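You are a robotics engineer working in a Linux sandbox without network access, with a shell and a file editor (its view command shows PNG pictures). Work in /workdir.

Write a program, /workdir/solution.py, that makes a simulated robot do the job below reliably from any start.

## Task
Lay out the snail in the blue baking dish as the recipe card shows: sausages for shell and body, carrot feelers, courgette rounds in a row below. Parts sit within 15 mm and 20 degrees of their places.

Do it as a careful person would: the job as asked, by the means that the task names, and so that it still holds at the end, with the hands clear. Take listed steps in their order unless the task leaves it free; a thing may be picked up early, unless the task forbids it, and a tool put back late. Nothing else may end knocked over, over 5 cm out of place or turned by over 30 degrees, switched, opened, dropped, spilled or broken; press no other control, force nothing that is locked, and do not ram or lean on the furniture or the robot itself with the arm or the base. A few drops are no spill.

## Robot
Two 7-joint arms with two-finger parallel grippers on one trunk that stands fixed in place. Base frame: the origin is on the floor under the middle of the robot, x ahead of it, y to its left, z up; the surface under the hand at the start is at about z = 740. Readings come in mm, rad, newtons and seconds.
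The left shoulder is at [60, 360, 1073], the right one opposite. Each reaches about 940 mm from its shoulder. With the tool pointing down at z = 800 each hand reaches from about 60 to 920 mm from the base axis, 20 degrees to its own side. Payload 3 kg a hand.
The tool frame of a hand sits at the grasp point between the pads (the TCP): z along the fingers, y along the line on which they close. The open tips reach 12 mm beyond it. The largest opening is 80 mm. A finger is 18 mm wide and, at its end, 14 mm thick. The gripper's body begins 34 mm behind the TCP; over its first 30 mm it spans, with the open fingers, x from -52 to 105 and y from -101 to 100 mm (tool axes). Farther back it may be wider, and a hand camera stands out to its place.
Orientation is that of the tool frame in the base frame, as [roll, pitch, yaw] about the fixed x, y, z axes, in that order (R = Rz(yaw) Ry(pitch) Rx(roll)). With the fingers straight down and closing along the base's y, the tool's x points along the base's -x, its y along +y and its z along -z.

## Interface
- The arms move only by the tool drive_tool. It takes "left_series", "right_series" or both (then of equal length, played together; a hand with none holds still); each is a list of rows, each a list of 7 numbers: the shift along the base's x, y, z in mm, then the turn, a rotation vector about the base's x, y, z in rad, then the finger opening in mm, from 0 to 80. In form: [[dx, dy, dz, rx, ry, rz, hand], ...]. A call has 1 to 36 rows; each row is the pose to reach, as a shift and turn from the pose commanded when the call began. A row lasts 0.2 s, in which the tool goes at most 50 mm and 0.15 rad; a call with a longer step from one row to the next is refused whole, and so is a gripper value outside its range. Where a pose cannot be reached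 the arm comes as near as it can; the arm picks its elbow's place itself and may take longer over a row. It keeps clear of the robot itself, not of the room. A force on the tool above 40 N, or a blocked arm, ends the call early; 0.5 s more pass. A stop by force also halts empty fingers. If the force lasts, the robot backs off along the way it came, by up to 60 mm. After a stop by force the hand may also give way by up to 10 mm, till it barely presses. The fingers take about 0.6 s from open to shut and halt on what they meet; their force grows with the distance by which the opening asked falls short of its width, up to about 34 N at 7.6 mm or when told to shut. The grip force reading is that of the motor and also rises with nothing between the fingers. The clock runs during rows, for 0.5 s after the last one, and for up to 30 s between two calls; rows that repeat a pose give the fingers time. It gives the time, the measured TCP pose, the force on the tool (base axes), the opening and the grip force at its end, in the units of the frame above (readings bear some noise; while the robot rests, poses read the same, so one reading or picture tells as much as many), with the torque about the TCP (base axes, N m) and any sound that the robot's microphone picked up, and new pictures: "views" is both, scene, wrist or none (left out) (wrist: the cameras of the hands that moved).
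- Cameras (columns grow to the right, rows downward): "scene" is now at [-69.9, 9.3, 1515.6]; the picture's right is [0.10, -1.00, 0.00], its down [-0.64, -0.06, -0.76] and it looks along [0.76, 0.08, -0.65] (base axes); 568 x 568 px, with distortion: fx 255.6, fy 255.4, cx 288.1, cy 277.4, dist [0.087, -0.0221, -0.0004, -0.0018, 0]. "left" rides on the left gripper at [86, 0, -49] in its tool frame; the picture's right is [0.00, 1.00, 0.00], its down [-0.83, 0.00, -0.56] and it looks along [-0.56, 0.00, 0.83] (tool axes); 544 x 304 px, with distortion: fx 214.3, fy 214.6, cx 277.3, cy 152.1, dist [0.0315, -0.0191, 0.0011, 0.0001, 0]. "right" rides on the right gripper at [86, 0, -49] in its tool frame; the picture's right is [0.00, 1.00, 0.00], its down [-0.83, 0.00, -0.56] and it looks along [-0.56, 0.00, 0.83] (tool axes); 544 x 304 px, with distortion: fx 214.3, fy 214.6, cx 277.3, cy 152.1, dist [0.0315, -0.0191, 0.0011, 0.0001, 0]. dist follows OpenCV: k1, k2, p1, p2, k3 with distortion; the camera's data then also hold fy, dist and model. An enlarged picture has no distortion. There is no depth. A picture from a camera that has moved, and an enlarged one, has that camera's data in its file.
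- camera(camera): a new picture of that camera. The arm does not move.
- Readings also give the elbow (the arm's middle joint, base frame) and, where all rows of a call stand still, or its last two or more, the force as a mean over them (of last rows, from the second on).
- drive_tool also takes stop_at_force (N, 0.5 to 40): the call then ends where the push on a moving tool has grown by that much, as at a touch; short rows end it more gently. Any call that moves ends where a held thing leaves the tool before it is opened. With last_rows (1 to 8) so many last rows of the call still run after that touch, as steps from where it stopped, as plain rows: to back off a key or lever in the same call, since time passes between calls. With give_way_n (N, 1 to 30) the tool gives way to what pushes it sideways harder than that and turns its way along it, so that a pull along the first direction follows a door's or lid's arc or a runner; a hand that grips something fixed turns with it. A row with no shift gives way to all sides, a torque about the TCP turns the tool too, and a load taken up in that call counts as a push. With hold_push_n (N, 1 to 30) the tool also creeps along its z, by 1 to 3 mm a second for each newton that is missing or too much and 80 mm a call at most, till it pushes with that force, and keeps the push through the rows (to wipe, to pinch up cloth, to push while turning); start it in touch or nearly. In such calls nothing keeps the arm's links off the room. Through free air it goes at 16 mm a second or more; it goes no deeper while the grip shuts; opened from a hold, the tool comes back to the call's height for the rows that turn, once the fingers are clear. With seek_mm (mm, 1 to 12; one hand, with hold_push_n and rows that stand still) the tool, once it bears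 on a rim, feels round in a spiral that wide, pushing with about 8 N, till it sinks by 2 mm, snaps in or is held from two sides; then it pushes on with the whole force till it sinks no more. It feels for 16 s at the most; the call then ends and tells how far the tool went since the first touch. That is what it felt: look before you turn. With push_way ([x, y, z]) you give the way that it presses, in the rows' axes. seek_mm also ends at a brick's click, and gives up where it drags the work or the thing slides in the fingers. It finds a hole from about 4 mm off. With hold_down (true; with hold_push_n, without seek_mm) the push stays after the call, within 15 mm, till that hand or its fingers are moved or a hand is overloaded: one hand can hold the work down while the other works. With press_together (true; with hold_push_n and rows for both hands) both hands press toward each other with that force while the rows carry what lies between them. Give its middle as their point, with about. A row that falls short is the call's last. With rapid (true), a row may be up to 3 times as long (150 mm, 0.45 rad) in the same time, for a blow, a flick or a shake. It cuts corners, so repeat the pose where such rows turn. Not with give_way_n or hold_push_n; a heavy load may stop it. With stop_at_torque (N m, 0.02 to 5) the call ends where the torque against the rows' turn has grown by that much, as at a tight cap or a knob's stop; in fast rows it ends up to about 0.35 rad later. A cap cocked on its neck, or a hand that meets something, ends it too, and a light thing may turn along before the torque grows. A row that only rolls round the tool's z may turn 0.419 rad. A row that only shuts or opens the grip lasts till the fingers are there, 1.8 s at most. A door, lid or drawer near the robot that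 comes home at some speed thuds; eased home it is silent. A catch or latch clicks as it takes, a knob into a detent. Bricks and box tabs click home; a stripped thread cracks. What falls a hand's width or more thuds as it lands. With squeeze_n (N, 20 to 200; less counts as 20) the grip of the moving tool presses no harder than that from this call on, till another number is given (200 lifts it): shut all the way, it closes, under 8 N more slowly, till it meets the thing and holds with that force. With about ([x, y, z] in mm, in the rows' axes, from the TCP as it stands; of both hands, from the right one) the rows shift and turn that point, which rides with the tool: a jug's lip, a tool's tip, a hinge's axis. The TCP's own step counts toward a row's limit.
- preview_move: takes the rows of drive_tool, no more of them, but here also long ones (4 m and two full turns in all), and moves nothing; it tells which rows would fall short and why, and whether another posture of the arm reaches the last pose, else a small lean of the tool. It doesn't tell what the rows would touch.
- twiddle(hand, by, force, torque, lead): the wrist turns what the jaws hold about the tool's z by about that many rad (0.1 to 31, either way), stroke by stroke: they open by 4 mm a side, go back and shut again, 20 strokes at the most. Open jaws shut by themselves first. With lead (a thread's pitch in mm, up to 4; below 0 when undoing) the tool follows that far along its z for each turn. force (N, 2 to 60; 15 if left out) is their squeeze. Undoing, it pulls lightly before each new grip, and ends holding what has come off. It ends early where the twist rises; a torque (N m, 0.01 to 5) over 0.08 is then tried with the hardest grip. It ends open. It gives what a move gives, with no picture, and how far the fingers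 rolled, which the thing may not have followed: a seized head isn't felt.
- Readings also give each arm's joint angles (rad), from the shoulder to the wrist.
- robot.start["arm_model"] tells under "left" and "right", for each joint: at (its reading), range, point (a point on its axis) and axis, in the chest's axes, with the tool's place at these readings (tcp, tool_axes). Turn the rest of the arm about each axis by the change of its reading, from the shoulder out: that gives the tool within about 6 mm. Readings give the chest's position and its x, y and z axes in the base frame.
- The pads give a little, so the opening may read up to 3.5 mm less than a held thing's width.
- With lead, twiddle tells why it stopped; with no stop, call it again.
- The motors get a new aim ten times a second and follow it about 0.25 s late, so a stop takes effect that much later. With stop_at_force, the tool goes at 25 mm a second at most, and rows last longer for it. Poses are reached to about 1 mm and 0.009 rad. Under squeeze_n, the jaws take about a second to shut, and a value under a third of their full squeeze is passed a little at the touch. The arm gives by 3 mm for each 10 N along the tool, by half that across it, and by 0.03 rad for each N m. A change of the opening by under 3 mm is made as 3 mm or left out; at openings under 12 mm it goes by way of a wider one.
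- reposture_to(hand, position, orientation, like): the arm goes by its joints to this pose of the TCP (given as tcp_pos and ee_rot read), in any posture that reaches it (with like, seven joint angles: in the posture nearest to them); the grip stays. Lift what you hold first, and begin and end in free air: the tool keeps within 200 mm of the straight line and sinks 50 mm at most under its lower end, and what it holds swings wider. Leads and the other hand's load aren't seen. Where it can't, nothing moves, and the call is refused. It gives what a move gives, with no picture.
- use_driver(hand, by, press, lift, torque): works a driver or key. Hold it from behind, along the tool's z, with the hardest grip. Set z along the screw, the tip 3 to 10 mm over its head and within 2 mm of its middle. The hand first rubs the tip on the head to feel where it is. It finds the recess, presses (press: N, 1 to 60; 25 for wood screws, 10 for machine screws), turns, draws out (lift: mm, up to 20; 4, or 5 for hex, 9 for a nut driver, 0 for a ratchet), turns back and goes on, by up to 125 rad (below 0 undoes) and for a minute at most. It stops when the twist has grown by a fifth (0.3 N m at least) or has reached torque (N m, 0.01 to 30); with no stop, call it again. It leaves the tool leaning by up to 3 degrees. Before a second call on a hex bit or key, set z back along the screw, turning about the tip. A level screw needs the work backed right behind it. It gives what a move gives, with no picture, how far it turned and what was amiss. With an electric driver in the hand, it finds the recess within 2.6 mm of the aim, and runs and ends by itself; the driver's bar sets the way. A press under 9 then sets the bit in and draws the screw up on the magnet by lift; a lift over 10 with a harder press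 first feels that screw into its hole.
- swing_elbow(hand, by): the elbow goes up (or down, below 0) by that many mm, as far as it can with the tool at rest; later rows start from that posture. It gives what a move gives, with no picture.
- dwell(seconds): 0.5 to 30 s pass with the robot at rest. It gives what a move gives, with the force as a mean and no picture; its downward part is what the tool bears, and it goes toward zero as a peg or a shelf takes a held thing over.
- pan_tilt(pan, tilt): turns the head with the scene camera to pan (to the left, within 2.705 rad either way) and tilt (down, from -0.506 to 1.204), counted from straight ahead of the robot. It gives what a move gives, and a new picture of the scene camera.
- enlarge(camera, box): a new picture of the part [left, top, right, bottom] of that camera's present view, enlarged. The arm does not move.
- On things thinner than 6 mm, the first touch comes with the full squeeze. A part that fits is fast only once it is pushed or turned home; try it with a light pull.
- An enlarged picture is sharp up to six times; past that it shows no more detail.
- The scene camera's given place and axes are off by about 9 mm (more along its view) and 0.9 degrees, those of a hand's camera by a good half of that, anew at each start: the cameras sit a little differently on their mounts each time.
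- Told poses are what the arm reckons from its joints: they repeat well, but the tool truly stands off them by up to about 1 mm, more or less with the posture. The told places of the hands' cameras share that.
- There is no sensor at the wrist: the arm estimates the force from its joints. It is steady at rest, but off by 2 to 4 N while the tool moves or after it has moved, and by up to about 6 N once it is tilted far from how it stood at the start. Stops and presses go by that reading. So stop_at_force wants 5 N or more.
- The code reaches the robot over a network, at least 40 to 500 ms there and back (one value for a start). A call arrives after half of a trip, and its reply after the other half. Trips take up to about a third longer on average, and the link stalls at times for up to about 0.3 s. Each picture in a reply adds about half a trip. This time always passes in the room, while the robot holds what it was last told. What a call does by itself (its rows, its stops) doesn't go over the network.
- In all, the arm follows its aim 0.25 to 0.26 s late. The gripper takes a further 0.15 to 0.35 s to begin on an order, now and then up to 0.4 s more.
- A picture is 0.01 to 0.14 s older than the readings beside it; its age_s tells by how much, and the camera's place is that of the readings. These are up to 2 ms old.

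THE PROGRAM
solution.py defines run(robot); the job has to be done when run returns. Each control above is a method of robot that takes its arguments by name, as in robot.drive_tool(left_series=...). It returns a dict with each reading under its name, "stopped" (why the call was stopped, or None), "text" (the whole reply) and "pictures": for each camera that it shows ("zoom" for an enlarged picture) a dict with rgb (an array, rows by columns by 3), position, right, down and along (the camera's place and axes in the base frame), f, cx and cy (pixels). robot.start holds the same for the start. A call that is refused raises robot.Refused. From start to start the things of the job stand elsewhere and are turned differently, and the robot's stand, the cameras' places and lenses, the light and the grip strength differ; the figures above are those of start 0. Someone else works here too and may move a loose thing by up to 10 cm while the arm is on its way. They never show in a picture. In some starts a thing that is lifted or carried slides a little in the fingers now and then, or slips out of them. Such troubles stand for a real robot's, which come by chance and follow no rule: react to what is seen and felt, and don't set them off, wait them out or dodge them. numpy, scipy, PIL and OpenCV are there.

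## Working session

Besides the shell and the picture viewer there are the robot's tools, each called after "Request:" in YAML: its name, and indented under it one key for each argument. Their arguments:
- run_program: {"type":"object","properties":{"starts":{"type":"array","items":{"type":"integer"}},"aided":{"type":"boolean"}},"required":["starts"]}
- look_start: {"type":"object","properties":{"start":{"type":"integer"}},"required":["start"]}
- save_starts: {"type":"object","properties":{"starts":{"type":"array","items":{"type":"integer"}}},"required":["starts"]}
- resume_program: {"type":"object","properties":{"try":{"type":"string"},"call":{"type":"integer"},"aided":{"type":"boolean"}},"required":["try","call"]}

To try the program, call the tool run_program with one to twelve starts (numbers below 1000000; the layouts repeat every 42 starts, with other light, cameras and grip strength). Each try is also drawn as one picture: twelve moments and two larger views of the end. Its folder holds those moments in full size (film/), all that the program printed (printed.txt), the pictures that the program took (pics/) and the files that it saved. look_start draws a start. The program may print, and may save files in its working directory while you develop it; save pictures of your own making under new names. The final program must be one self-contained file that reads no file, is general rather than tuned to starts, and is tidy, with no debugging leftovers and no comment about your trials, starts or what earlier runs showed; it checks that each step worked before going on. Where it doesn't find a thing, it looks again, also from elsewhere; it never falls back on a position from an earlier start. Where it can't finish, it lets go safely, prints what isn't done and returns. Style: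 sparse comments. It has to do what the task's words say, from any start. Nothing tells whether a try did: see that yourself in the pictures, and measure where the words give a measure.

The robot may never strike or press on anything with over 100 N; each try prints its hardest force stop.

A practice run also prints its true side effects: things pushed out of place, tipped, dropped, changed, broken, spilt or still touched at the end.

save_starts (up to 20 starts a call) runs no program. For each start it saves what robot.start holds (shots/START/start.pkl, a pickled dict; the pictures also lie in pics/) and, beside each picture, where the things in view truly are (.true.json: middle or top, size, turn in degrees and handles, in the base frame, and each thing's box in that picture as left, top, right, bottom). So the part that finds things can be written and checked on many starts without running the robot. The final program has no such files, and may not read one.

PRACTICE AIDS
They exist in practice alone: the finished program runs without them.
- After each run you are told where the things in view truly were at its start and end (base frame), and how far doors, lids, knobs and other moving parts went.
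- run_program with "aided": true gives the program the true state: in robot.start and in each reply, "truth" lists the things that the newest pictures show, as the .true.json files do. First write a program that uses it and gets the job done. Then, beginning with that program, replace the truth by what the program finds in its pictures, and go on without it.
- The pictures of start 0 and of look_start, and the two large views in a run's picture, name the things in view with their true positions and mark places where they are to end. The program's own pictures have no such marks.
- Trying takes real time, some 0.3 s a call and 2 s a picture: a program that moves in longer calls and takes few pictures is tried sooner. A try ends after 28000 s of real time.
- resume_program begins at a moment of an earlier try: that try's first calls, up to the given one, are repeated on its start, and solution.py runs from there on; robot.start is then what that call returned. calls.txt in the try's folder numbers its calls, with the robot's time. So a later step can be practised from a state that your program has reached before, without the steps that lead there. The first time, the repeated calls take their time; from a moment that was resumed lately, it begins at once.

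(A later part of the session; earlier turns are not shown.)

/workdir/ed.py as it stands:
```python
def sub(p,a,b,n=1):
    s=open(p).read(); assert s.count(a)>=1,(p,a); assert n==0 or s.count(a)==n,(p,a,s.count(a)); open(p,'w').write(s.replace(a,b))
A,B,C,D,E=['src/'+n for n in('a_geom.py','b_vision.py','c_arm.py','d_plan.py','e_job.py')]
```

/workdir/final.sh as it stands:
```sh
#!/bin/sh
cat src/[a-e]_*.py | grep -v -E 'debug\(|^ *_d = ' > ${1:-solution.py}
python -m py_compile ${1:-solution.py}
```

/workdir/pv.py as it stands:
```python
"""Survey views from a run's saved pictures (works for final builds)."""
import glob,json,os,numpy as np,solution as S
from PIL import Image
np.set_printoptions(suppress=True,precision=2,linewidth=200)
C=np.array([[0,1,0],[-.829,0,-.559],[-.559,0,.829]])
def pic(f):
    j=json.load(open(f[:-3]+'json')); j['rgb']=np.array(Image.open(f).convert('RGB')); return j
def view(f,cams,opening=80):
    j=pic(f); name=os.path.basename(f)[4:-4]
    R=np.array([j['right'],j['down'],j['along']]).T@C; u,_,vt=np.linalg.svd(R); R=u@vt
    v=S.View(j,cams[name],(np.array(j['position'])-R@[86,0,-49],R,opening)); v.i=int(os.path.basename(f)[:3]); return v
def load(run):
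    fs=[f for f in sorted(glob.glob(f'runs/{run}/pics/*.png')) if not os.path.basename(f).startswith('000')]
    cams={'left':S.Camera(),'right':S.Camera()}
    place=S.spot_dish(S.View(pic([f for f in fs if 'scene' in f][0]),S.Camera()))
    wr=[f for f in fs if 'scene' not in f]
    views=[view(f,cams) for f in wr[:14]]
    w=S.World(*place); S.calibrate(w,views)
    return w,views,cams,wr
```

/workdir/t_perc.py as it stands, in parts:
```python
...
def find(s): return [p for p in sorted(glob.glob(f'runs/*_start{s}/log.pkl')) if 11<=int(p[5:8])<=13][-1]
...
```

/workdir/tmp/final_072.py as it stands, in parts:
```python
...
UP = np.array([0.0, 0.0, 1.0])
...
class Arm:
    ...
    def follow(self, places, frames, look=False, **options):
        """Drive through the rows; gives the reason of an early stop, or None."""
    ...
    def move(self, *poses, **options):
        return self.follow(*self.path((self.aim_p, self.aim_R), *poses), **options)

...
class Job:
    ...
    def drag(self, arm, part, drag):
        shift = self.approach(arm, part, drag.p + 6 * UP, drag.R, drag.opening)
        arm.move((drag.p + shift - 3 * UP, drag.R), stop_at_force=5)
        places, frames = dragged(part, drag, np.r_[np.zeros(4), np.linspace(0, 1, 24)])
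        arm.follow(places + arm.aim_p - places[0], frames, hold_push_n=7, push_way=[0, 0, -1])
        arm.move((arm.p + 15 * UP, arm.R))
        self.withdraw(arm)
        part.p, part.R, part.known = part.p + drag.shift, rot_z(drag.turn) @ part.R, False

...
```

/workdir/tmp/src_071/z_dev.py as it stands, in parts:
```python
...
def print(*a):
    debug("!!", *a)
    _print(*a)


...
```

```bash
cd /workdir && export OMP_NUM_THREADS=1 && cat > t_over.py <<'E'
import pickle,numpy as np,glob,sys
np.set_printoptions(suppress=True,precision=1,linewidth=200)
nt=0
for f in sorted(glob.glob('runs/*/log.pkl')):
    if int(f[5:8])<int(sys.argv[1]): continue
    try: L=pickle.load(open(f,'rb'))
    except Exception as e: continue
    for i,(n,kw,r) in enumerate(L):
        a='left' if 'left_series' in kw else 'right'
        s=r.get('stopped') or ''
        touch=kw.get('stop_at_force')==5
        if 'passed its limit' in s or touch:
            print(f[5:-8],i,'TOUCH' if touch else 'other',kw.get('stop_at_force'),kw.get('hold_push_n'),len(kw.get(a+'_series',[])),np.array(r[a+'_tcp_pos']),np.array(r[a+'_ft_force']),'j6',r[a+'_joint angles'][5],'OVER '+s[s.find('limit'):][:14] if 'passed its limit' in s else ('felt' if s else '-'))
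E
timeout 550 python t_over.py 50
```

```text
055_start198 249 TOUCH 5 None 2 [ 904.3 -250.8  768.5] [-0.7  1.2  2.6] j6 0.653 felt
060_start175 136 TOUCH 5 None 2 [908.5 493.8 774.8] [1.2 0.  0. ] j6 0.223 felt
060_start181 144 TOUCH 5 None 2 [484.2 330.2 770.1] [ 2.3 -0.4  0.7] j6 0.18 felt
060_start181 181 TOUCH 5 None 2 [ 867.9 -177.4  773.5] [-0.2 -2.3  0.3] j6 0.541 felt
062_start121 191 TOUCH 5 None 2 [862.6 -89.1 767.8] [-0.8  0.3  0. ] j6 0.871 felt
062_start175 139 TOUCH 5 None 2 [905.6 522.9 774.8] [ 1.3  1.6 -0.2] j6 0.257 felt
062_start37 196 TOUCH 5 None 2 [861.2 -88.7 767.8] [-2.2 -1.1 -1.1] j6 0.791 felt
062_start79 185 TOUCH 5 None 2 [861.7 -88.4 767.6] [-0.4 -0.7  0.1] j6 0.817 felt
069_start114 254 TOUCH 5 None 2 [ 903.3 -249.6  767.1] [-0.5  1.7  0.2] j6 0.665 felt
071_start343 146 TOUCH 5 None 2 [906.4 524.9 773.1] [-1.6 -0.8  4.6] j6 0.25 -
073_start349 138 TOUCH 5 None 2 [485.5 329.6 770.7] [-2.1  0.3  0.3] j6 0.209 OVER limit at 40 N 
073_start349 175 TOUCH 5 None 2 [ 865.  -165.8  773.7] [0.3 1.6 2.6] j6 0.52 felt
073_start360 131 TOUCH 5 None 2 [905.7 423.6 773.7] [2.7 0.4 2.1] j6 0.173 felt
073_start366 250 TOUCH 5 None 2 [ 904.  -249.9  768.2] [-0.2  1.2 -1.8] j6 0.67 felt
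```

```bash
cd /workdir && export OMP_NUM_THREADS=1 && python - <<'E'
import pickle
L=pickle.load(open('runs/073_start349/log.pkl','rb'))
m=L[0][2]['arm_model']['left']
print(m if not isinstance(m,dict) else {k:(v if k!='joints' else [j['range'] for j in v]) for k,v in m.items()})
E
cat > solution.py <<'E'
import numpy as np


def run(robot):
    z0 = robot.start["left_tcp_pos"][2]
    g = 22.5

    def go(name, dzs, **kw):
        r = robot.drive_tool(left_series=[[0, 0, float(d), 0, 0, 0, g] for d in dzs], **kw)
        print(name, r["left_tcp_pos"], r["left_ft_force"], r["left_joint angles"][5], (r["stopped"] or "")[:90])
        return r

    for name, count in (("short", 12), ("one", 1), ("short", 12), ("one", 1), ("short", 12), ("short", 24), ("one", 1)):
        r = go(name, list(np.linspace(0, -9.1, count + 1)[1:]) + [-9.1], stop_at_force=5)
        if name == "short":
            r = go("  push", [0] * 6, hold_push_n=7, push_way=[0, 0, -1])
        go("  up", [z0 - r["left_tcp_pos"][2]] * 2)
E
```

```text
{'at': [0.10263, 0.03124, -0.00087, 2.0841, 0.00017, 1.02625, 0.10193], 'range': [[-2.86234, 2.86234], [-1.72788, 1.72788], [-2.86234, 2.86234], [0.10472, 3.03687], [-2.86234, 2.86234], [-0.57596, 3.12414], [-3.64774, 2.07694]], 'point': [[60.0, 360.0, 0.0], [60.0, 360.0, 0.0], [69.8, 359.0, 315.8], [151.8, 350.6, 313.3], [521.1, 312.9, 184.9], [521.1, 312.9, 184.9], [608.7, 304.0, 77.9]], 'axis': [[0.0, 0.0, -1.0], [0.1024, 0.9947, 0.0], [-0.031, 0.0032, -0.9995], [0.1016, 0.9948, 0.0], [-0.851, 0.0869, 0.518], [0.1015, 0.9948, -0.0001], [-0.0001, 0.0001, 1.0]], 'slides': [False, False, False, False, False, False, False], 'tcp': [608.7, 304.0, -22.1], 'tool_axes': [[-1.0, -0.0002, -0.0001], [-0.0002, 1.0, -0.0001], [0.0001, -0.0001, -1.0]]}
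```

Request:
resume_program:
  try: "073_start349"
  call: 137

```text
start 349: the program ran to its end; ended at 490 s after 18 calls; force stops 2, the hardest at 40 N; side effects: none; picture: runs/074_start349/film.png
truly, at the start (base frame, mm): tight curled sausage middle [501.0, 437.0, 761.0], turned 19.0 degrees; horseshoe sausage middle [800.0, 426.0, 761.0], turned -97.0 degrees; short curved sausage middle [486.0, 330.0, 749.0], turned 90.0 degrees; short curved sausage middle [723.0, 566.0, 761.0], turned -9.0 degrees; long curved sausage middle [817.0, 539.0, 761.0], turned -86.0 degrees; long curved sausage middle [482.0, 528.0, 749.0], turned -80.0 degrees; straight sausage middle [540.0, -204.0, 761.0], turned 179.0 degrees; straight sausage middle [863.0, -166.0, 749.0], turned -83.0 degrees; carrot stick middle [689.0, -217.0, 758.0], turned -121.0 degrees; carrot stick middle [747.0, -176.0, 758.0], turned 90.0 degrees; courgette round middle [783.0, -96.0, 759.0], turned -107.0 degrees; courgette round middle [680.0, -146.0, 759.0], turned -102.0 degrees; courgette round middle [760.0, -267.0, 756.0], turned 158.0 degrees; courgette round middle [664.0, -75.0, 759.0], turned -9.0 degrees; courgette round middle [494.0, -45.0, 756.0], turned -96.0 degrees; courgette round middle [605.0, -147.0, 759.0], turned 160.0 degrees
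truly, at the end (base frame, mm): tight curled sausage middle [698.0, 192.0, 767.0], turned 178.0 degrees; horseshoe sausage middle [686.0, 233.0, 767.0], turned 0.0 degrees; short curved sausage middle [486.0, 330.0, 749.0], turned 91.0 degrees; short curved sausage middle [740.0, 172.0, 767.0], turned -134.0 degrees; long curved sausage middle [735.0, 258.0, 767.0], turned -44.0 degrees; long curved sausage middle [639.0, 260.0, 767.0], turned 45.0 degrees; straight sausage middle [540.0, -204.0, 761.0], turned 179.0 degrees; straight sausage middle [863.0, -166.0, 749.0], turned -83.0 degrees; carrot stick middle [689.0, -217.0, 758.0], turned -121.0 degrees; carrot stick middle [747.0, -176.0, 758.0], turned 90.0 degrees; courgette round middle [576.0, 219.0, 765.0], turned -28.0 degrees; courgette round middle [576.0, 269.0, 765.0], turned 143.0 degrees; courgette round middle [574.0, 320.0, 765.0], turned -164.0 degrees; courgette round middle [573.0, 121.0, 765.0], turned -133.0 degrees; courgette round middle [576.0, 20.0, 765.0], turned -71.0 degrees; courgette round middle [577.0, 170.0, 765.0], turned -119.0 degrees
short [485.6, 329.4, 770.4] [-2.3, 1.1, 1.2] 0.209 stopped in row 12 (left hand): the force on the tool changed by as much as was asked; the 
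  push [485.4, 329.5, 769.9] [-3.3, -0.6, 6.9] 0.206 
  up [485.5, 329.5, 774.0] [-1.5, 1.1, 1.0] 0.216 
one [485.4, 329.3, 770.6] [-1.3, 0.2, 0.2] 0.209 stopped in row 2 (left hand): the force on the tool passed its limit at 40 N (the readings
  up [485.5, 329.6, 776.8] [-1.5, 0.6, -0.4] 0.222 
short [485.4, 328.9, 770.4] [-0.8, 0.6, 0.6] 0.208 stopped in row 11 (left hand): the force on the tool changed by as much as was asked; the 
  push [485.4, 328.8, 770.1] [-2.6, 1.4, 6.9] 0.206 
  up [485.6, 329.1, 774.3] [-0.7, 0.6, -0.1] 0.216 
one [485.0, 328.8, 770.3] [-0.9, 1.3, 2.6] 0.208 stopped in row 2 (left hand): the force on the tool changed by as much as was asked; the c
  up [484.8, 328.8, 775.4] [-0.6, 0.1, 0.2] 0.218 
short [484.8, 328.8, 770.6] [-1.3, 0.2, 1.8] 0.206 stopped in row 12 (left hand): the force on the tool changed by as much as was asked; the 
  push [485.2, 328.9, 770.2] [-3.0, 0.0, 6.8] 0.206 
  up [485.1, 329.0, 774.3] [-1.2, 0.5, -0.3] 0.215 
short [485.2, 328.7, 770.6] [-1.3, 0.9, 2.1] 0.206 stopped in row 16 (left hand): the force on the tool changed by as much as was asked; the 
  push [484.9, 328.7, 770.1] [-3.4, 1.1, 7.7] 0.204 
  up [484.8, 328.8, 774.3] [-0.7, 1.3, 0.2] 0.215 
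one [484.7, 328.3, 770.4] [-2.0, 1.3, 4.7] 0.206 stopped in row 2 (left hand): the force on the tool passed its limit at 40 N (the readings
  up [484.2, 328.7, 776.2] [-0.7, 1.0, 1.3] 0.218
```

```bash
cd /workdir && export OMP_NUM_THREADS=1 && PYTHONPATH=. python - <<'E'
from ed import *
sub(E,"""        arm.move((drag.p + shift - 3 * UP, drag.R), stop_at_force=5)
""","""        creep = np.linspace(arm.aim_p, drag.p + shift - 3 * UP, 13)  # short rows, for a soft touch
        arm.follow(creep, [drag.R] * len(creep), stop_at_force=5)
""")
E
./final.sh && diff tmp/final_072.py solution.py; awk 'length>120' solution.py; grep -n -E "debug|open\(|pickle|truth" solution.py; python -c "import solution" && cp solution.py tmp/final_075.py
```

```text
1533c1533,1534
<         arm.move((drag.p + shift - 3 * UP, drag.R), stop_at_force=5)
---
>         creep = np.linspace(arm.aim_p, drag.p + shift - 3 * UP, 13)  # short rows, for a soft touch
>         arm.follow(creep, [drag.R] * len(creep), stop_at_force=5)
```

Request:
run_program:
  starts: [368,369,370,371,372,373,374,375,376,377,385,391]

```text
start 368: the program ran to its end; ended at 616 s after 198 calls; force stops 0; side effects: none; picture: runs/075_start368/film.png
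truly, at the start (base frame, mm): tight curled sausage middle [515.0, 333.0, 761.0], turned -9.0 degrees; horseshoe sausage middle [740.0, 325.0, 761.0], turned 0.0 degrees; short curved sausage middle [604.0, 354.0, 761.0], turned 50.0 degrees; short curved sausage middle [738.0, 404.0, 761.0], turned -160.0 degrees; long curved sausage middle [870.0, 452.0, 756.0], turned -69.0 degrees; long curved sausage middle [536.0, 485.0, 761.0], turned -57.0 degrees; straight sausage middle [472.0, -217.0, 756.0], turned 25.0 degrees; straight sausage middle [735.0, -384.0, 749.0], turned 170.0 degrees; carrot stick middle [856.0, -250.0, 754.0], turned 169.0 degrees; carrot stick middle [834.0, -334.0, 758.0], turned -19.0 degrees; courgette round middle [766.0, -160.0, 759.0], turned 67.0 degrees; courgette round middle [788.0, -252.0, 759.0], turned -174.0 degrees; courgette round middle [670.0, -175.0, 759.0], turned 10.0 degrees; courgette round middle [684.0, -233.0, 759.0], turned -15.0 degrees; courgette round middle [581.0, -181.0, 759.0], turned -49.0 degrees; courgette round middle [605.0, -247.0, 759.0], turned 160.0 degrees
truly, at the end (base frame, mm): tight curled sausage middle [705.0, 95.0, 767.0], turned 180.0 degrees; horseshoe sausage middle [688.0, 135.0, 767.0], turned -1.0 degrees; short curved sausage middle [742.0, 71.0, 767.0], turned -134.0 degrees; short curved sausage middle [668.0, 71.0, 767.0], turned 135.0 degrees; long curved sausage middle [635.0, 157.0, 767.0], turned 46.0 degrees; long curved sausage middle [738.0, 160.0, 767.0], turned -45.0 degrees; straight sausage middle [617.0, 57.0, 767.0], turned 90.0 degrees; straight sausage middle [658.0, -17.0, 767.0], turned -22.0 degrees; carrot stick middle [731.0, -68.0, 764.0], turned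 140.0 degrees; carrot stick middle [742.0, -16.0, 764.0], turned -162.0 degrees; courgette round middle [575.0, 72.0, 765.0], turned 123.0 degrees; courgette round middle [575.0, 220.0, 765.0], turned -173.0 degrees; courgette round middle [578.0, 19.0, 765.0], turned 39.0 degrees; courgette round middle [576.0, 170.0, 765.0], turned 78.0 degrees; courgette round middle [575.0, -80.0, 765.0], turned 146.0 degrees; courgette round middle [577.0, 120.0, 765.0], turned 51.0 degrees
Every part of the snail is in its place.

start 369: the program ran to its end; ended at 641 s after 206 calls; force stops 0; side effects: none; picture: runs/075_start369/film.png
truly, at the start (base frame, mm): tight curled sausage middle [520.0, 224.0, 749.0], turned -89.0 degrees; horseshoe sausage middle [865.0, 296.0, 761.0], turned -138.0 degrees; short curved sausage middle [540.0, 310.0, 758.0], turned 171.0 degrees; short curved sausage middle [842.0, 456.0, 758.0], turned -135.0 degrees; long curved sausage middle [742.0, 417.0, 761.0], turned 77.0 degrees; long curved sausage middle [656.0, 280.0, 761.0], turned -177.0 degrees; straight sausage middle [532.0, -306.0, 757.0], turned -169.0 degrees; straight sausage middle [790.0, -372.0, 761.0], turned 0.0 degrees; carrot stick middle [860.0, -290.0, 758.0], turned -159.0 degrees; carrot stick middle [910.0, -358.0, 746.0], turned 74.0 degrees; courgette round middle [869.0, -225.0, 759.0], turned 17.0 degrees; courgette round middle [785.0, -297.0, 759.0], turned -40.0 degrees; courgette round middle [720.0, -225.0, 759.0], turned 10.0 degrees; courgette round middle [697.0, -321.0, 759.0], turned 50.0 degrees; courgette round middle [655.0, -225.0, 759.0], turned 110.0 degrees; courgette round middle [515.0, -226.0, 747.0],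 turned 0.0 degrees
truly, at the end (base frame, mm): tight curled sausage middle [755.0, 43.0, 767.0], turned 180.0 degrees; horseshoe sausage middle [738.0, 83.0, 767.0], turned 2.0 degrees; short curved sausage middle [792.0, 16.0, 767.0], turned -136.0 degrees; short curved sausage middle [715.0, 18.0, 767.0], turned 136.0 degrees; long curved sausage middle [691.0, 108.0, 767.0], turned 44.0 degrees; long curved sausage middle [785.0, 109.0, 767.0], turned -45.0 degrees; straight sausage middle [669.0, 6.0, 767.0], turned 90.0 degrees; straight sausage middle [708.0, -69.0, 767.0], turned -22.0 degrees; carrot stick middle [792.0, -67.0, 764.0], turned -162.0 degrees; carrot stick middle [782.0, -119.0, 764.0], turned -40.0 degrees; courgette round middle [625.0, 18.0, 765.0], turned 102.0 degrees; courgette round middle [626.0, 119.0, 765.0], turned 28.0 degrees; courgette round middle [627.0, -81.0, 765.0], turned 30.0 degrees; courgette round middle [624.0, 70.0, 765.0], turned -114.0 degrees; courgette round middle [625.0, -131.0, 765.0], turned -142.0 degrees; courgette round middle [627.0, -32.0, 765.0], turned 143.0 degrees
Every part of the snail is in its place.

start 370: the program ran to its end; ended at 708 s after 241 calls; force stops 0; side effects: none; picture: runs/075_start370/film.png
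truly, at the start (base frame, mm): tight curled sausage middle [579.0, 438.0, 761.0], turned -118.0 degrees; horseshoe sausage middle [821.0, 273.0, 761.0], turned 10.0 degrees; short curved sausage middle [477.0, 349.0, 752.0], turned 69.0 degrees; short curved sausage middle [841.0, 411.0, 758.0], turned -4.0 degrees; long curved sausage middle [727.0, 374.0, 761.0], turned 178.0 degrees; long curved sausage middle [459.0, 253.0, 753.0], turned -161.0 degrees; straight sausage middle [587.0, -335.0, 761.0], turned -77.0 degrees; straight sausage middle [708.0, -403.0, 761.0], turned -142.0 degrees; carrot stick middle [830.0, -229.0, 758.0], turned 78.0 degrees; carrot stick middle [793.0, -362.0, 758.0], turned -174.0 degrees; courgette round middle [818.0, -423.0, 754.0], turned 19.0 degrees; courgette round middle [712.0, -233.0, 759.0], turned -102.0 degrees; courgette round middle [851.0, -313.0, 754.0], turned 73.0 degrees; courgette round middle [775.0, -249.0, 759.0], turned -23.0 degrees; courgette round middle [605.0, -225.0, 759.0], turned 110.0 degrees; courgette round middle [479.0, -203.0, 747.0], turned 82.0 degrees
truly, at the end (base frame, mm): tight curled sausage middle [704.0, 45.0, 767.0], turned 180.0 degrees; horseshoe sausage middle [688.0, 84.0, 767.0], turned 0.0 degrees; short curved sausage middle [665.0, 21.0, 767.0], turned 135.0 degrees; short curved sausage middle [743.0, 20.0, 767.0], turned -136.0 degrees; long curved sausage middle [734.0, 110.0, 767.0], turned -45.0 degrees; long curved sausage middle [640.0, 109.0, 767.0], turned 45.0 degrees; straight sausage middle [619.0, 7.0, 767.0], turned -90.0 degrees; straight sausage middle [659.0, -65.0, 767.0], turned 158.0 degrees; carrot stick middle [741.0, -67.0, 764.0], turned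 18.0 degrees; carrot stick middle [730.0, -117.0, 764.0], turned -40.0 degrees; courgette round middle [575.0, 120.0, 765.0], turned -26.0 degrees; courgette round middle [576.0, 20.0, 765.0], turned -1.0 degrees; courgette round middle [575.0, 169.0, 765.0], turned 23.0 degrees; courgette round middle [576.0, 70.0, 765.0], turned 155.0 degrees; courgette round middle [574.0, -130.0, 765.0], turned 65.0 degrees; courgette round middle [576.0, -27.0, 765.0], turned 118.0 degrees
Trouble: something seems to have moved.
Every part of the snail is in its place.

start 371: the program ran to its end; ended at 618 s after 208 calls; force stops 0; side effects: none; picture: runs/075_start371/film.png
truly, at the start (base frame, mm): tight curled sausage middle [570.0, 268.0, 761.0], turned 101.0 degrees; horseshoe sausage middle [735.0, 263.0, 761.0], turned 22.0 degrees; short curved sausage middle [667.0, 374.0, 761.0], turned -33.0 degrees; short curved sausage middle [778.0, 439.0, 761.0], turned -134.0 degrees; long curved sausage middle [854.0, 325.0, 761.0], turned 179.0 degrees; long curved sausage middle [494.0, 154.0, 749.0], turned -149.0 degrees; straight sausage middle [581.0, -262.0, 761.0], turned 90.0 degrees; straight sausage middle [775.0, -328.0, 761.0], turned -85.0 degrees; carrot stick middle [898.0, -227.0, 756.0], turned -14.0 degrees; carrot stick middle [862.0, -277.0, 758.0], turned 76.0 degrees; courgette round middle [785.0, -225.0, 759.0], turned -90.0 degrees; courgette round middle [897.0, -363.0, 756.0], turned 68.0 degrees; courgette round middle [683.0, -420.0, 754.0], turned 110.0 degrees; courgette round middle [725.0, -312.0, 759.0], turned 100.0 degrees; courgette round middle [490.0, -138.0, 747.0], turned 5.0 degrees; courgette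 round middle [657.0, -248.0, 759.0], turned 20.0 degrees
truly, at the end (base frame, mm): tight curled sausage middle [752.0, 43.0, 767.0], turned 180.0 degrees; horseshoe sausage middle [737.0, 84.0, 767.0], turned 1.0 degrees; short curved sausage middle [793.0, 20.0, 767.0], turned -135.0 degrees; short curved sausage middle [715.0, 19.0, 767.0], turned 134.0 degrees; long curved sausage middle [791.0, 107.0, 767.0], turned -47.0 degrees; long curved sausage middle [689.0, 109.0, 767.0], turned 45.0 degrees; straight sausage middle [669.0, 7.0, 767.0], turned 90.0 degrees; straight sausage middle [709.0, -65.0, 767.0], turned 158.0 degrees; carrot stick middle [783.0, -118.0, 764.0], turned -40.0 degrees; carrot stick middle [793.0, -66.0, 764.0], turned 18.0 degrees; courgette round middle [624.0, 22.0, 765.0], turned -36.0 degrees; courgette round middle [627.0, 169.0, 765.0], turned 35.0 degrees; courgette round middle [628.0, 120.0, 765.0], turned 73.0 degrees; courgette round middle [628.0, 69.0, 765.0], turned 173.0 degrees; courgette round middle [627.0, -81.0, 765.0], turned 26.0 degrees; courgette round middle [625.0, -130.0, 765.0], turned -19.0 degrees
Every part of the snail is in its place.

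start 372: the program ran to its end; ended at 573 s after 198 calls; force stops 0; side effects: none; picture: runs/075_start372/film.png
truly, at the start (base frame, mm): tight curled sausage middle [566.0, 223.0, 761.0], turned -69.0 degrees; horseshoe sausage middle [793.0, 222.0, 761.0], turned 15.0 degrees; short curved sausage middle [503.0, 331.0, 761.0], turned 117.0 degrees; short curved sausage middle [750.0, 369.0, 761.0], turned 0.0 degrees; long curved sausage middle [750.0, 302.0, 761.0], turned 0.0 degrees; long curved sausage middle [600.0, 408.0, 759.0], turned -98.0 degrees; straight sausage middle [508.0, -413.0, 761.0], turned -76.0 degrees; straight sausage middle [797.0, -497.0, 749.0], turned 33.0 degrees; carrot stick middle [844.0, -290.0, 757.0], turned 51.0 degrees; carrot stick middle [855.0, -353.0, 754.0], turned 152.0 degrees; courgette round middle [639.0, -448.0, 759.0], turned 57.0 degrees; courgette round middle [735.0, -347.0, 759.0], turned -40.0 degrees; courgette round middle [670.0, -275.0, 759.0], turned 10.0 degrees; courgette round middle [670.0, -347.0, 759.0], turned 60.0 degrees; courgette round middle [490.0, -233.0, 754.0], turned 98.0 degrees; courgette round middle [605.0, -347.0, 759.0], turned 160.0 degrees
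truly, at the end (base frame, mm): tight curled sausage middle [704.0, -6.0, 767.0], turned 173.0 degrees; horseshoe sausage middle [688.0, 35.0, 767.0], turned -1.0 degrees; short curved sausage middle [665.0, -27.0, 767.0], turned 134.0 degrees; short curved sausage middle [742.0, -31.0, 767.0], turned -134.0 degrees; long curved sausage middle [738.0, 58.0, 767.0], turned -46.0 degrees; long curved sausage middle [641.0, 61.0, 767.0], turned 45.0 degrees; straight sausage middle [619.0, -42.0, 767.0], turned -90.0 degrees; straight sausage middle [656.0, -115.0, 767.0], turned -22.0 degrees; carrot stick middle [731.0, -167.0, 764.0], turned -40.0 degrees; carrot stick middle [742.0, -115.0, 764.0], turned -162.0 degrees; courgette round middle [575.0, 120.0, 765.0], turned 143.0 degrees; courgette round middle [575.0, 71.0, 765.0], turned -152.0 degrees; courgette round middle [577.0, -80.0, 765.0], turned 80.0 degrees; courgette round middle [572.0, 22.0, 765.0], turned 164.0 degrees; courgette round middle [575.0, -130.0, 765.0], turned 54.0 degrees; courgette round middle [576.0, -31.0, 765.0], turned 74.0 degrees
Every part of the snail is in its place.

start 373: the program ran to its end; ended at 699 s after 224 calls; force stops 0; side effects: none; picture: runs/075_start373/film.png
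truly, at the start (base frame, mm): tight curled sausage middle [541.0, 537.0, 761.0], turned 41.0 degrees; horseshoe sausage middle [651.0, 495.0, 761.0], turned -80.0 degrees; short curved sausage middle [444.0, 322.0, 749.0], turned -34.0 degrees; short curved sausage middle [721.0, 481.0, 761.0], turned 89.0 degrees; long curved sausage middle [861.0, 515.0, 754.0], turned -108.0 degrees; long curved sausage middle [560.0, 597.0, 761.0], turned 179.0 degrees; straight sausage middle [590.0, -247.0, 761.0], turned -109.0 degrees; straight sausage middle [734.0, -201.0, 761.0], turned -87.0 degrees; carrot stick middle [683.0, -208.0, 758.0], turned 44.0 degrees; carrot stick middle [859.0, -81.0, 746.0], turned -106.0 degrees; courgette round middle [735.0, -75.0, 759.0], turned -90.0 degrees; courgette round middle [790.0, -273.0, 754.0], turned -169.0 degrees; courgette round middle [793.0, -101.0, 759.0], turned -19.0 degrees; courgette round middle [808.0, -165.0, 759.0], turned -174.0 degrees; courgette round middle [605.0, -75.0, 759.0], turned 110.0 degrees; courgette round middle [450.0, -13.0, 747.0], turned 119.0 degrees
truly, at the end (base frame, mm): tight curled sausage middle [700.0, 192.0, 767.0], turned 178.0 degrees; horseshoe sausage middle [687.0, 234.0, 767.0], turned 0.0 degrees; short curved sausage middle [666.0, 166.0, 767.0], turned 135.0 degrees; short curved sausage middle [741.0, 172.0, 767.0], turned -135.0 degrees; long curved sausage middle [639.0, 259.0, 767.0], turned 45.0 degrees; long curved sausage middle [735.0, 260.0, 767.0], turned -45.0 degrees; straight sausage middle [658.0, 82.0, 767.0], turned 158.0 degrees; straight sausage middle [617.0, 156.0, 767.0], turned -90.0 degrees; carrot stick middle [741.0, 84.0, 764.0], turned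 18.0 degrees; carrot stick middle [731.0, 33.0, 764.0], turned 140.0 degrees; courgette round middle [572.0, 172.0, 765.0], turned 149.0 degrees; courgette round middle [575.0, 320.0, 765.0], turned 144.0 degrees; courgette round middle [578.0, 220.0, 765.0], turned 60.0 degrees; courgette round middle [575.0, 271.0, 765.0], turned -95.0 degrees; courgette round middle [575.0, 20.0, 765.0], turned -139.0 degrees; courgette round middle [576.0, 71.0, 765.0], turned 129.0 degrees
Every part of the snail is in its place.

start 374: the program ran to its end; ended at 660 s after 217 calls; force stops 0; side effects: none; picture: runs/075_start374/film.png
truly, at the start (base frame, mm): tight curled sausage middle [484.0, -39.0, 749.0], turned -69.0 degrees; horseshoe sausage middle [740.0, 225.0, 761.0], turned 0.0 degrees; short curved sausage middle [462.0, 149.0, 749.0], turned -12.0 degrees; short curved sausage middle [727.0, 381.0, 761.0], turned -162.0 degrees; long curved sausage middle [633.0, 338.0, 761.0], turned -88.0 degrees; long curved sausage middle [488.0, 425.0, 749.0], turned -134.0 degrees; straight sausage middle [569.0, -439.0, 761.0], turned -83.0 degrees; straight sausage middle [755.0, -473.0, 758.0], turned 114.0 degrees; carrot stick middle [765.0, -340.0, 758.0], turned -106.0 degrees; carrot stick middle [637.0, -425.0, 758.0], turned -142.0 degrees; courgette round middle [749.0, -277.0, 759.0], turned 1.0 degrees; courgette round middle [829.0, -437.0, 759.0], turned 152.0 degrees; courgette round middle [847.0, -369.0, 756.0], turned -118.0 degrees; courgette round middle [667.0, -294.0, 759.0], turned -170.0 degrees; courgette round middle [451.0, -229.0, 747.0], turned -70.0 degrees; courgette round middle [605.0, -347.0, 759.0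], turned 160.0 degrees
truly, at the end (base frame, mm): tight curled sausage middle [704.0, -5.0, 767.0], turned -180.0 degrees; horseshoe sausage middle [688.0, 35.0, 767.0], turned -1.0 degrees; short curved sausage middle [742.0, -30.0, 767.0], turned -135.0 degrees; short curved sausage middle [667.0, -30.0, 767.0], turned 135.0 degrees; long curved sausage middle [738.0, 58.0, 767.0], turned -45.0 degrees; long curved sausage middle [637.0, 57.0, 767.0], turned 45.0 degrees; straight sausage middle [620.0, -44.0, 767.0], turned -90.0 degrees; straight sausage middle [659.0, -116.0, 767.0], turned 158.0 degrees; carrot stick middle [741.0, -116.0, 764.0], turned -162.0 degrees; carrot stick middle [732.0, -168.0, 764.0], turned 140.0 degrees; courgette round middle [577.0, -30.0, 765.0], turned 90.0 degrees; courgette round middle [576.0, 69.0, 765.0], turned 112.0 degrees; courgette round middle [575.0, 120.0, 765.0], turned -130.0 degrees; courgette round middle [578.0, -81.0, 765.0], turned -91.0 degrees; courgette round middle [576.0, -130.0, 765.0], turned -54.0 degrees; courgette round middle [573.0, 22.0, 765.0], turned -62.0 degrees
Every part of the snail is in its place.

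start 375: the program ran to its end; ended at 736 s after 237 calls; force stops 0; side effects: none; picture: runs/075_start375/film.png
truly, at the start (base frame, mm): tight curled sausage middle [460.0, 183.0, 749.0], turned 79.0 degrees; horseshoe sausage middle [746.0, 485.0, 761.0], turned -133.0 degrees; short curved sausage middle [463.0, 381.0, 749.0], turned -82.0 degrees; short curved sausage middle [660.0, 514.0, 761.0], turned -108.0 degrees; long curved sausage middle [834.0, 431.0, 761.0], turned 97.0 degrees; long curved sausage middle [539.0, 520.0, 761.0], turned -55.0 degrees; straight sausage middle [557.0, -287.0, 761.0], turned -24.0 degrees; straight sausage middle [740.0, -272.0, 761.0], turned 0.0 degrees; carrot stick middle [666.0, -197.0, 758.0], turned 103.0 degrees; carrot stick middle [650.0, -299.0, 758.0], turned -136.0 degrees; courgette round middle [846.0, -295.0, 756.0], turned 53.0 degrees; courgette round middle [776.0, -212.0, 759.0], turned -106.0 degrees; courgette round middle [670.0, -125.0, 759.0], turned 10.0 degrees; courgette round middle [849.0, -230.0, 755.0], turned 77.0 degrees; courgette round middle [455.0, -119.0, 747.0], turned 104.0 degrees; courgette round middle [606.0, -151.0, 759.0], turned 176.0 degrees
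truly, at the end (base frame, mm): tight curled sausage middle [705.0, 142.0, 767.0], turned -180.0 degrees; horseshoe sausage middle [687.0, 184.0, 767.0], turned 0.0 degrees; short curved sausage middle [744.0, 120.0, 767.0], turned -136.0 degrees; short curved sausage middle [665.0, 120.0, 767.0], turned 134.0 degrees; long curved sausage middle [737.0, 210.0, 767.0], turned -45.0 degrees; long curved sausage middle [639.0, 210.0, 767.0], turned 45.0 degrees; straight sausage middle [658.0, 35.0, 767.0], turned 158.0 degrees; straight sausage middle [619.0, 108.0, 767.0], turned -90.0 degrees; carrot stick middle [742.0, 34.0, 764.0], turned -162.0 degrees; carrot stick middle [732.0, -17.0, 764.0], turned -40.0 degrees; courgette round middle [575.0, 270.0, 765.0], turned -36.0 degrees; courgette round middle [572.0, 172.0, 765.0], turned 172.0 degrees; courgette round middle [578.0, 21.0, 765.0], turned 116.0 degrees; courgette round middle [577.0, 220.0, 765.0], turned 171.0 degrees; courgette round middle [576.0, 119.0, 765.0], turned -64.0 degrees; courgette round middle [578.0, 71.0, 765.0], turned -88.0 degrees
Every part of the snail is in its place.

start 376: the program ran to its end; ended at 2216 s after 562 calls; force stops 0; side effects: none; picture: runs/075_start376/film.png
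truly, at the start (base frame, mm): tight curled sausage middle [473.0, 142.0, 749.0], turned 156.0 degrees; horseshoe sausage middle [718.0, 221.0, 761.0], turned -147.0 degrees; short curved sausage middle [520.0, 278.0, 761.0], turned 19.0 degrees; short curved sausage middle [815.0, 410.0, 758.0], turned -153.0 degrees; long curved sausage middle [632.0, 352.0, 761.0], turned -49.0 degrees; long curved sausage middle [582.0, 193.0, 761.0], turned 179.0 degrees; straight sausage middle [541.0, -442.0, 761.0], turned -13.0 degrees; straight sausage middle [822.0, -405.0, 761.0], turned 5.0 degrees; carrot stick middle [833.0, -286.0, 758.0], turned 125.0 degrees; carrot stick middle [800.0, -352.0, 758.0], turned -90.0 degrees; courgette round middle [741.0, -330.0, 759.0], turned 112.0 degrees; courgette round middle [664.0, -369.0, 759.0], turned -20.0 degrees; courgette round middle [736.0, -398.0, 759.0], turned 89.0 degrees; courgette round middle [744.0, -467.0, 756.0], turned -173.0 degrees; courgette round middle [489.0, -97.0, 754.0], turned 110.0 degrees; courgette round middle [484.0, -204.0, 753.0], turned 93.0 degrees
truly, at the end (base frame, mm): tight curled sausage middle [700.0, -7.0, 767.0], turned -180.0 degrees; horseshoe sausage middle [689.0, 34.0, 767.0], turned -3.0 degrees; short curved sausage middle [742.0, -28.0, 767.0], turned -135.0 degrees; short curved sausage middle [668.0, -33.0, 767.0], turned 137.0 degrees; long curved sausage middle [738.0, 59.0, 767.0], turned -46.0 degrees; long curved sausage middle [640.0, 63.0, 767.0], turned 43.0 degrees; straight sausage middle [620.0, -42.0, 767.0], turned 90.0 degrees; straight sausage middle [658.0, -116.0, 767.0], turned -22.0 degrees; carrot stick middle [733.0, -170.0, 764.0], turned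 141.0 degrees; carrot stick middle [739.0, -117.0, 764.0], turned -162.0 degrees; courgette round middle [572.0, 22.0, 765.0], turned -163.0 degrees; courgette round middle [664.0, -369.0, 759.0], turned -20.0 degrees; courgette round middle [736.0, -398.0, 759.0], turned 89.0 degrees; courgette round middle [577.0, -30.0, 765.0], turned 139.0 degrees; courgette round middle [574.0, -131.0, 765.0], turned 146.0 degrees; courgette round middle [576.0, -78.0, 765.0], turned 93.0 degrees
Trouble: something seems to have moved.
Trouble: something seems to have moved.
Trouble: the fingers met something above the straight.
Trouble: something seems to have moved.
Not done: 2 x courgette round not in place.
Not done: 2 x carrot stick not in place.

start 377: the program ran to its end; ended at 707 s after 219 calls; force stops 0; side effects: none; picture: runs/075_start377/film.png
truly, at the start (base frame, mm): tight curled sausage middle [534.0, 206.0, 749.0], turned -66.0 degrees; horseshoe sausage middle [818.0, 288.0, 761.0], turned 172.0 degrees; short curved sausage middle [659.0, 382.0, 761.0], turned 147.0 degrees; short curved sausage middle [787.0, 467.0, 749.0], turned -168.0 degrees; long curved sausage middle [887.0, 421.0, 761.0], turned 91.0 degrees; long curved sausage middle [537.0, 312.0, 757.0], turned -69.0 degrees; straight sausage middle [617.0, -439.0, 749.0], turned 6.0 degrees; straight sausage middle [878.0, -407.0, 761.0], turned 42.0 degrees; carrot stick middle [786.0, -312.0, 758.0], turned -46.0 degrees; carrot stick middle [850.0, -302.0, 758.0], turned -90.0 degrees; courgette round middle [897.0, -268.0, 756.0], turned -74.0 degrees; courgette round middle [729.0, -249.0, 759.0], turned 160.0 degrees; courgette round middle [804.0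, -225.0, 759.0], turned 134.0 degrees; courgette round middle [754.0, -369.0, 759.0], turned 76.0 degrees; courgette round middle [523.0, -155.0, 747.0], turned 100.0 degrees; courgette round middle [508.0, -211.0, 747.0], turned -158.0 degrees
truly, at the end (base frame, mm): tight curled sausage middle [756.0, 44.0, 767.0], turned -174.0 degrees; horseshoe sausage middle [739.0, 84.0, 767.0], turned -1.0 degrees; short curved sausage middle [793.0, 20.0, 767.0], turned -135.0 degrees; short curved sausage middle [716.0, 18.0, 767.0], turned 135.0 degrees; long curved sausage middle [689.0, 107.0, 767.0], turned 45.0 degrees; long curved sausage middle [788.0, 110.0, 767.0], turned -45.0 degrees; straight sausage middle [709.0, -66.0, 767.0], turned 158.0 degrees; straight sausage middle [671.0, 7.0, 767.0], turned 90.0 degrees; carrot stick middle [783.0, -118.0, 764.0], turned -40.0 degrees; carrot stick middle [792.0, -67.0, 764.0], turned 18.0 degrees; courgette round middle [625.0, 170.0, 765.0], turned -141.0 degrees; courgette round middle [628.0, -31.0, 765.0], turned -109.0 degrees; courgette round middle [626.0, 22.0, 765.0], turned 10.0 degrees; courgette round middle [627.0, 121.0, 765.0], turned 71.0 degrees; courgette round middle [626.0, -80.0, 765.0], turned -19.0 degrees; courgette round middle [626.0, -130.0, 765.0], turned -161.0 degrees
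Every part of the snail is in its place.

start 385: the program ran to its end; ended at 823 s after 248 calls; force stops 0; side effects: none; picture: runs/075_start385/film.png
truly, at the start (base frame, mm): tight curled sausage middle [530.0, 509.0, 752.0], turned 69.0 degrees; horseshoe sausage middle [776.0, 443.0, 761.0], turned -160.0 degrees; short curved sausage middle [652.0, 516.0, 761.0], turned 136.0 degrees; short curved sausage middle [730.0, 560.0, 761.0], turned -103.0 degrees; long curved sausage middle [908.0, 494.0, 749.0], turned -88.0 degrees; long curved sausage middle [515.0, 404.0, 749.0], turned -111.0 degrees; straight sausage middle [577.0, -204.0, 761.0], turned -109.0 degrees; straight sausage middle [863.0, -251.0, 761.0], turned 1.0 degrees; carrot stick middle [850.0, -72.0, 758.0], turned -90.0 degrees; carrot stick middle [897.0, -92.0, 756.0], turned 164.0 degrees; courgette round middle [785.0, -75.0, 759.0], turned -90.0 degrees; courgette round middle [791.0, -173.0, 759.0], turned 62.0 degrees; courgette round middle [705.0, -141.0, 759.0], turned 81.0 degrees; courgette round middle [781.0, -268.0, 755.0], turned -105.0 degrees; courgette round middle [543.0, 107.0, 756.0], turned -88.0 degrees; courgette round middle [514.0, -24.0, 747.0], turned 2.0 degrees
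truly, at the end (base frame, mm): tight curled sausage middle [755.0, 193.0, 767.0], turned 180.0 degrees; horseshoe sausage middle [737.0, 233.0, 767.0], turned 0.0 degrees; short curved sausage middle [794.0, 170.0, 767.0], turned -135.0 degrees; short curved sausage middle [716.0, 168.0, 767.0], turned 136.0 degrees; long curved sausage middle [689.0, 258.0, 767.0], turned 46.0 degrees; long curved sausage middle [787.0, 257.0, 767.0], turned -45.0 degrees; straight sausage middle [667.0, 157.0, 767.0], turned -90.0 degrees; straight sausage middle [707.0, 83.0, 767.0], turned -22.0 degrees; carrot stick middle [790.0, 82.0, 764.0], turned -162.0 degrees; carrot stick middle [780.0, 33.0, 764.0], turned -40.0 degrees; courgette round middle [622.0, 170.0, 765.0], turned -33.0 degrees; courgette round middle [624.0, 271.0, 765.0], turned 85.0 degrees; courgette round middle [624.0, 219.0, 765.0], turned -7.0 degrees; courgette round middle [625.0, 318.0, 765.0], turned -62.0 degrees; courgette round middle [625.0, 69.0, 765.0], turned -126.0 degrees; courgette round middle [627.0, 119.0, 765.0], turned -121.0 degrees
Trouble: something seems to have moved.
Every part of the snail is in its place.

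start 391: the program ran to its end; ended at 788 s after 217 calls; force stops 0; side effects: none; picture: runs/075_start391/film.png
truly, at the start (base frame, mm): tight curled sausage middle [501.0, 437.0, 761.0], turned 19.0 degrees; horseshoe sausage middle [800.0, 426.0, 761.0], turned -97.0 degrees; short curved sausage middle [486.0, 330.0, 749.0], turned 90.0 degrees; short curved sausage middle [723.0, 566.0, 761.0], turned -9.0 degrees; long curved sausage middle [817.0, 539.0, 761.0], turned -86.0 degrees; long curved sausage middle [482.0, 528.0, 749.0], turned -80.0 degrees; straight sausage middle [540.0, -204.0, 761.0], turned 179.0 degrees; straight sausage middle [863.0, -166.0, 749.0], turned -83.0 degrees; carrot stick middle [689.0, -217.0, 758.0], turned -121.0 degrees; carrot stick middle [747.0, -176.0, 758.0], turned 90.0 degrees; courgette round middle [783.0, -96.0, 759.0], turned -107.0 degrees; courgette round middle [680.0, -146.0, 759.0], turned -102.0 degrees; courgette round middle [760.0, -267.0, 756.0], turned 158.0 degrees; courgette round middle [664.0, -75.0, 759.0], turned -9.0 degrees; courgette round middle [494.0, -45.0, 756.0], turned -96.0 degrees; courgette round middle [605.0, -147.0, 759.0], turned 160.0 degrees
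truly, at the end (base frame, mm): tight curled sausage middle [702.0, 191.0, 767.0], turned 179.0 degrees; horseshoe sausage middle [687.0, 234.0, 767.0], turned 0.0 degrees; short curved sausage middle [663.0, 169.0, 767.0], turned 134.0 degrees; short curved sausage middle [742.0, 171.0, 767.0], turned -134.0 degrees; long curved sausage middle [737.0, 259.0, 767.0], turned -44.0 degrees; long curved sausage middle [638.0, 259.0, 767.0], turned 45.0 degrees; straight sausage middle [620.0, 157.0, 767.0], turned 90.0 degrees; straight sausage middle [658.0, 83.0, 767.0], turned 158.0 degrees; carrot stick middle [732.0, 32.0, 764.0], turned -40.0 degrees; carrot stick middle [743.0, 83.0, 764.0], turned 18.0 degrees; courgette round middle [575.0, 221.0, 765.0], turned 149.0 degrees; courgette round middle [577.0, 269.0, 765.0], turned 151.0 degrees; courgette round middle [574.0, 319.0, 765.0], turned -153.0 degrees; courgette round middle [575.0, 121.0, 765.0], turned -128.0 degrees; courgette round middle [575.0, 19.0, 765.0], turned -42.0 degrees; courgette round middle [577.0, 169.0, 765.0], turned 61.0 degrees
Every part of the snail is in its place.
```

```bash
cd /workdir && cmp solution.py tmp/final_075.py && export OMP_NUM_THREADS=1 && ls runs/075_start376/pics | head -44 | tr '\n' ' '; python - <<'E'
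import glob,cv2,numpy as np
fs=sorted(glob.glob('/workdir/runs/075_start376/pics/*_right.png'))[1:9]
print(fs)
ims=[cv2.imread(f) for f in fs]
cv2.imwrite('/workdir/tmp/a.png',np.vstack([np.hstack(ims[i:i+2]) for i in range(0,8,2)]))
E
cat t_reg.py
```

```text
000_left.json 000_left.png 000_right.json 000_right.png 000_scene.json 000_scene.png 004_scene.json 004_scene.png 005_left.json 005_left.png 006_left.json 006_left.png 008_left.json 008_left.png 009_left.json 009_left.png 011_left.json 011_left.png 012_left.json 012_left.png 014_left.json 014_left.png 018_right.json 018_right.png 020_right.json 020_right.png 021_right.json 021_right.png 023_right.json 023_right.png 024_right.json 024_right.png 026_right.json 026_right.png 027_right.json 027_right.png 031_right.json 031_right.png 032_right.json 032_right.png 034_right.json 034_right.png 035_right.json 035_right.png ['/workdir/runs/075_start376/pics/018_right.png', '/workdir/runs/075_start376/pics/020_right.png', '/workdir/runs/075_start376/pics/021_right.png', '/workdir/runs/075_start376/pics/023_right.png', '/workdir/runs/075_start376/pics/024_right.png', '/workdir/runs/075_start376/pics/026_right.png', '/workdir/runs/075_start376/pics/027_right.png', '/workdir/runs/075_start376/pics/031_right.png']
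import pv,glob,numpy as np,solution as S,pickle,sys,os,importlib.util,time
spec=importlib.util.spec_from_file_location('old','tmp/final_061.py'); O=importlib.util.module_from_spec(spec); spec.loader.exec_module(O)
runs=[os.path.basename(d) for r in ('061','060','055','048','047','046') for d in sorted(glob.glob(f'runs/{r}_start*'))][int(sys.argv[1])::2]
for run in runs:
    res=[]
    for M in (S,O):
        pv.S=M; t=time.time()
        w,views,cams,wr=pv.load(run); M.detect(w,views); M.refine(w,views); res.append((w,time.time()-t))
    (a,ta),(b,tb)=res
    diffs=[]
    for p in a.others():
        same=[q for q in b.others() if q.kind==p.kind]
        q=min(same,key=lambda q:np.linalg.norm(q.p-p.p),default=None)
        if q is None or np.linalg.norm(q.p-p.p)>1.5 or p.offset(q)[1]>0.08: diffs.append((p.kind,p.p.round(),q and (np.linalg.norm(q.p-p.p).round(1),round(p.offset(q)[1],2))))
    print(run,len(a.others()),len(b.others()),round(ta),round(tb),diffs,flush=True)
```

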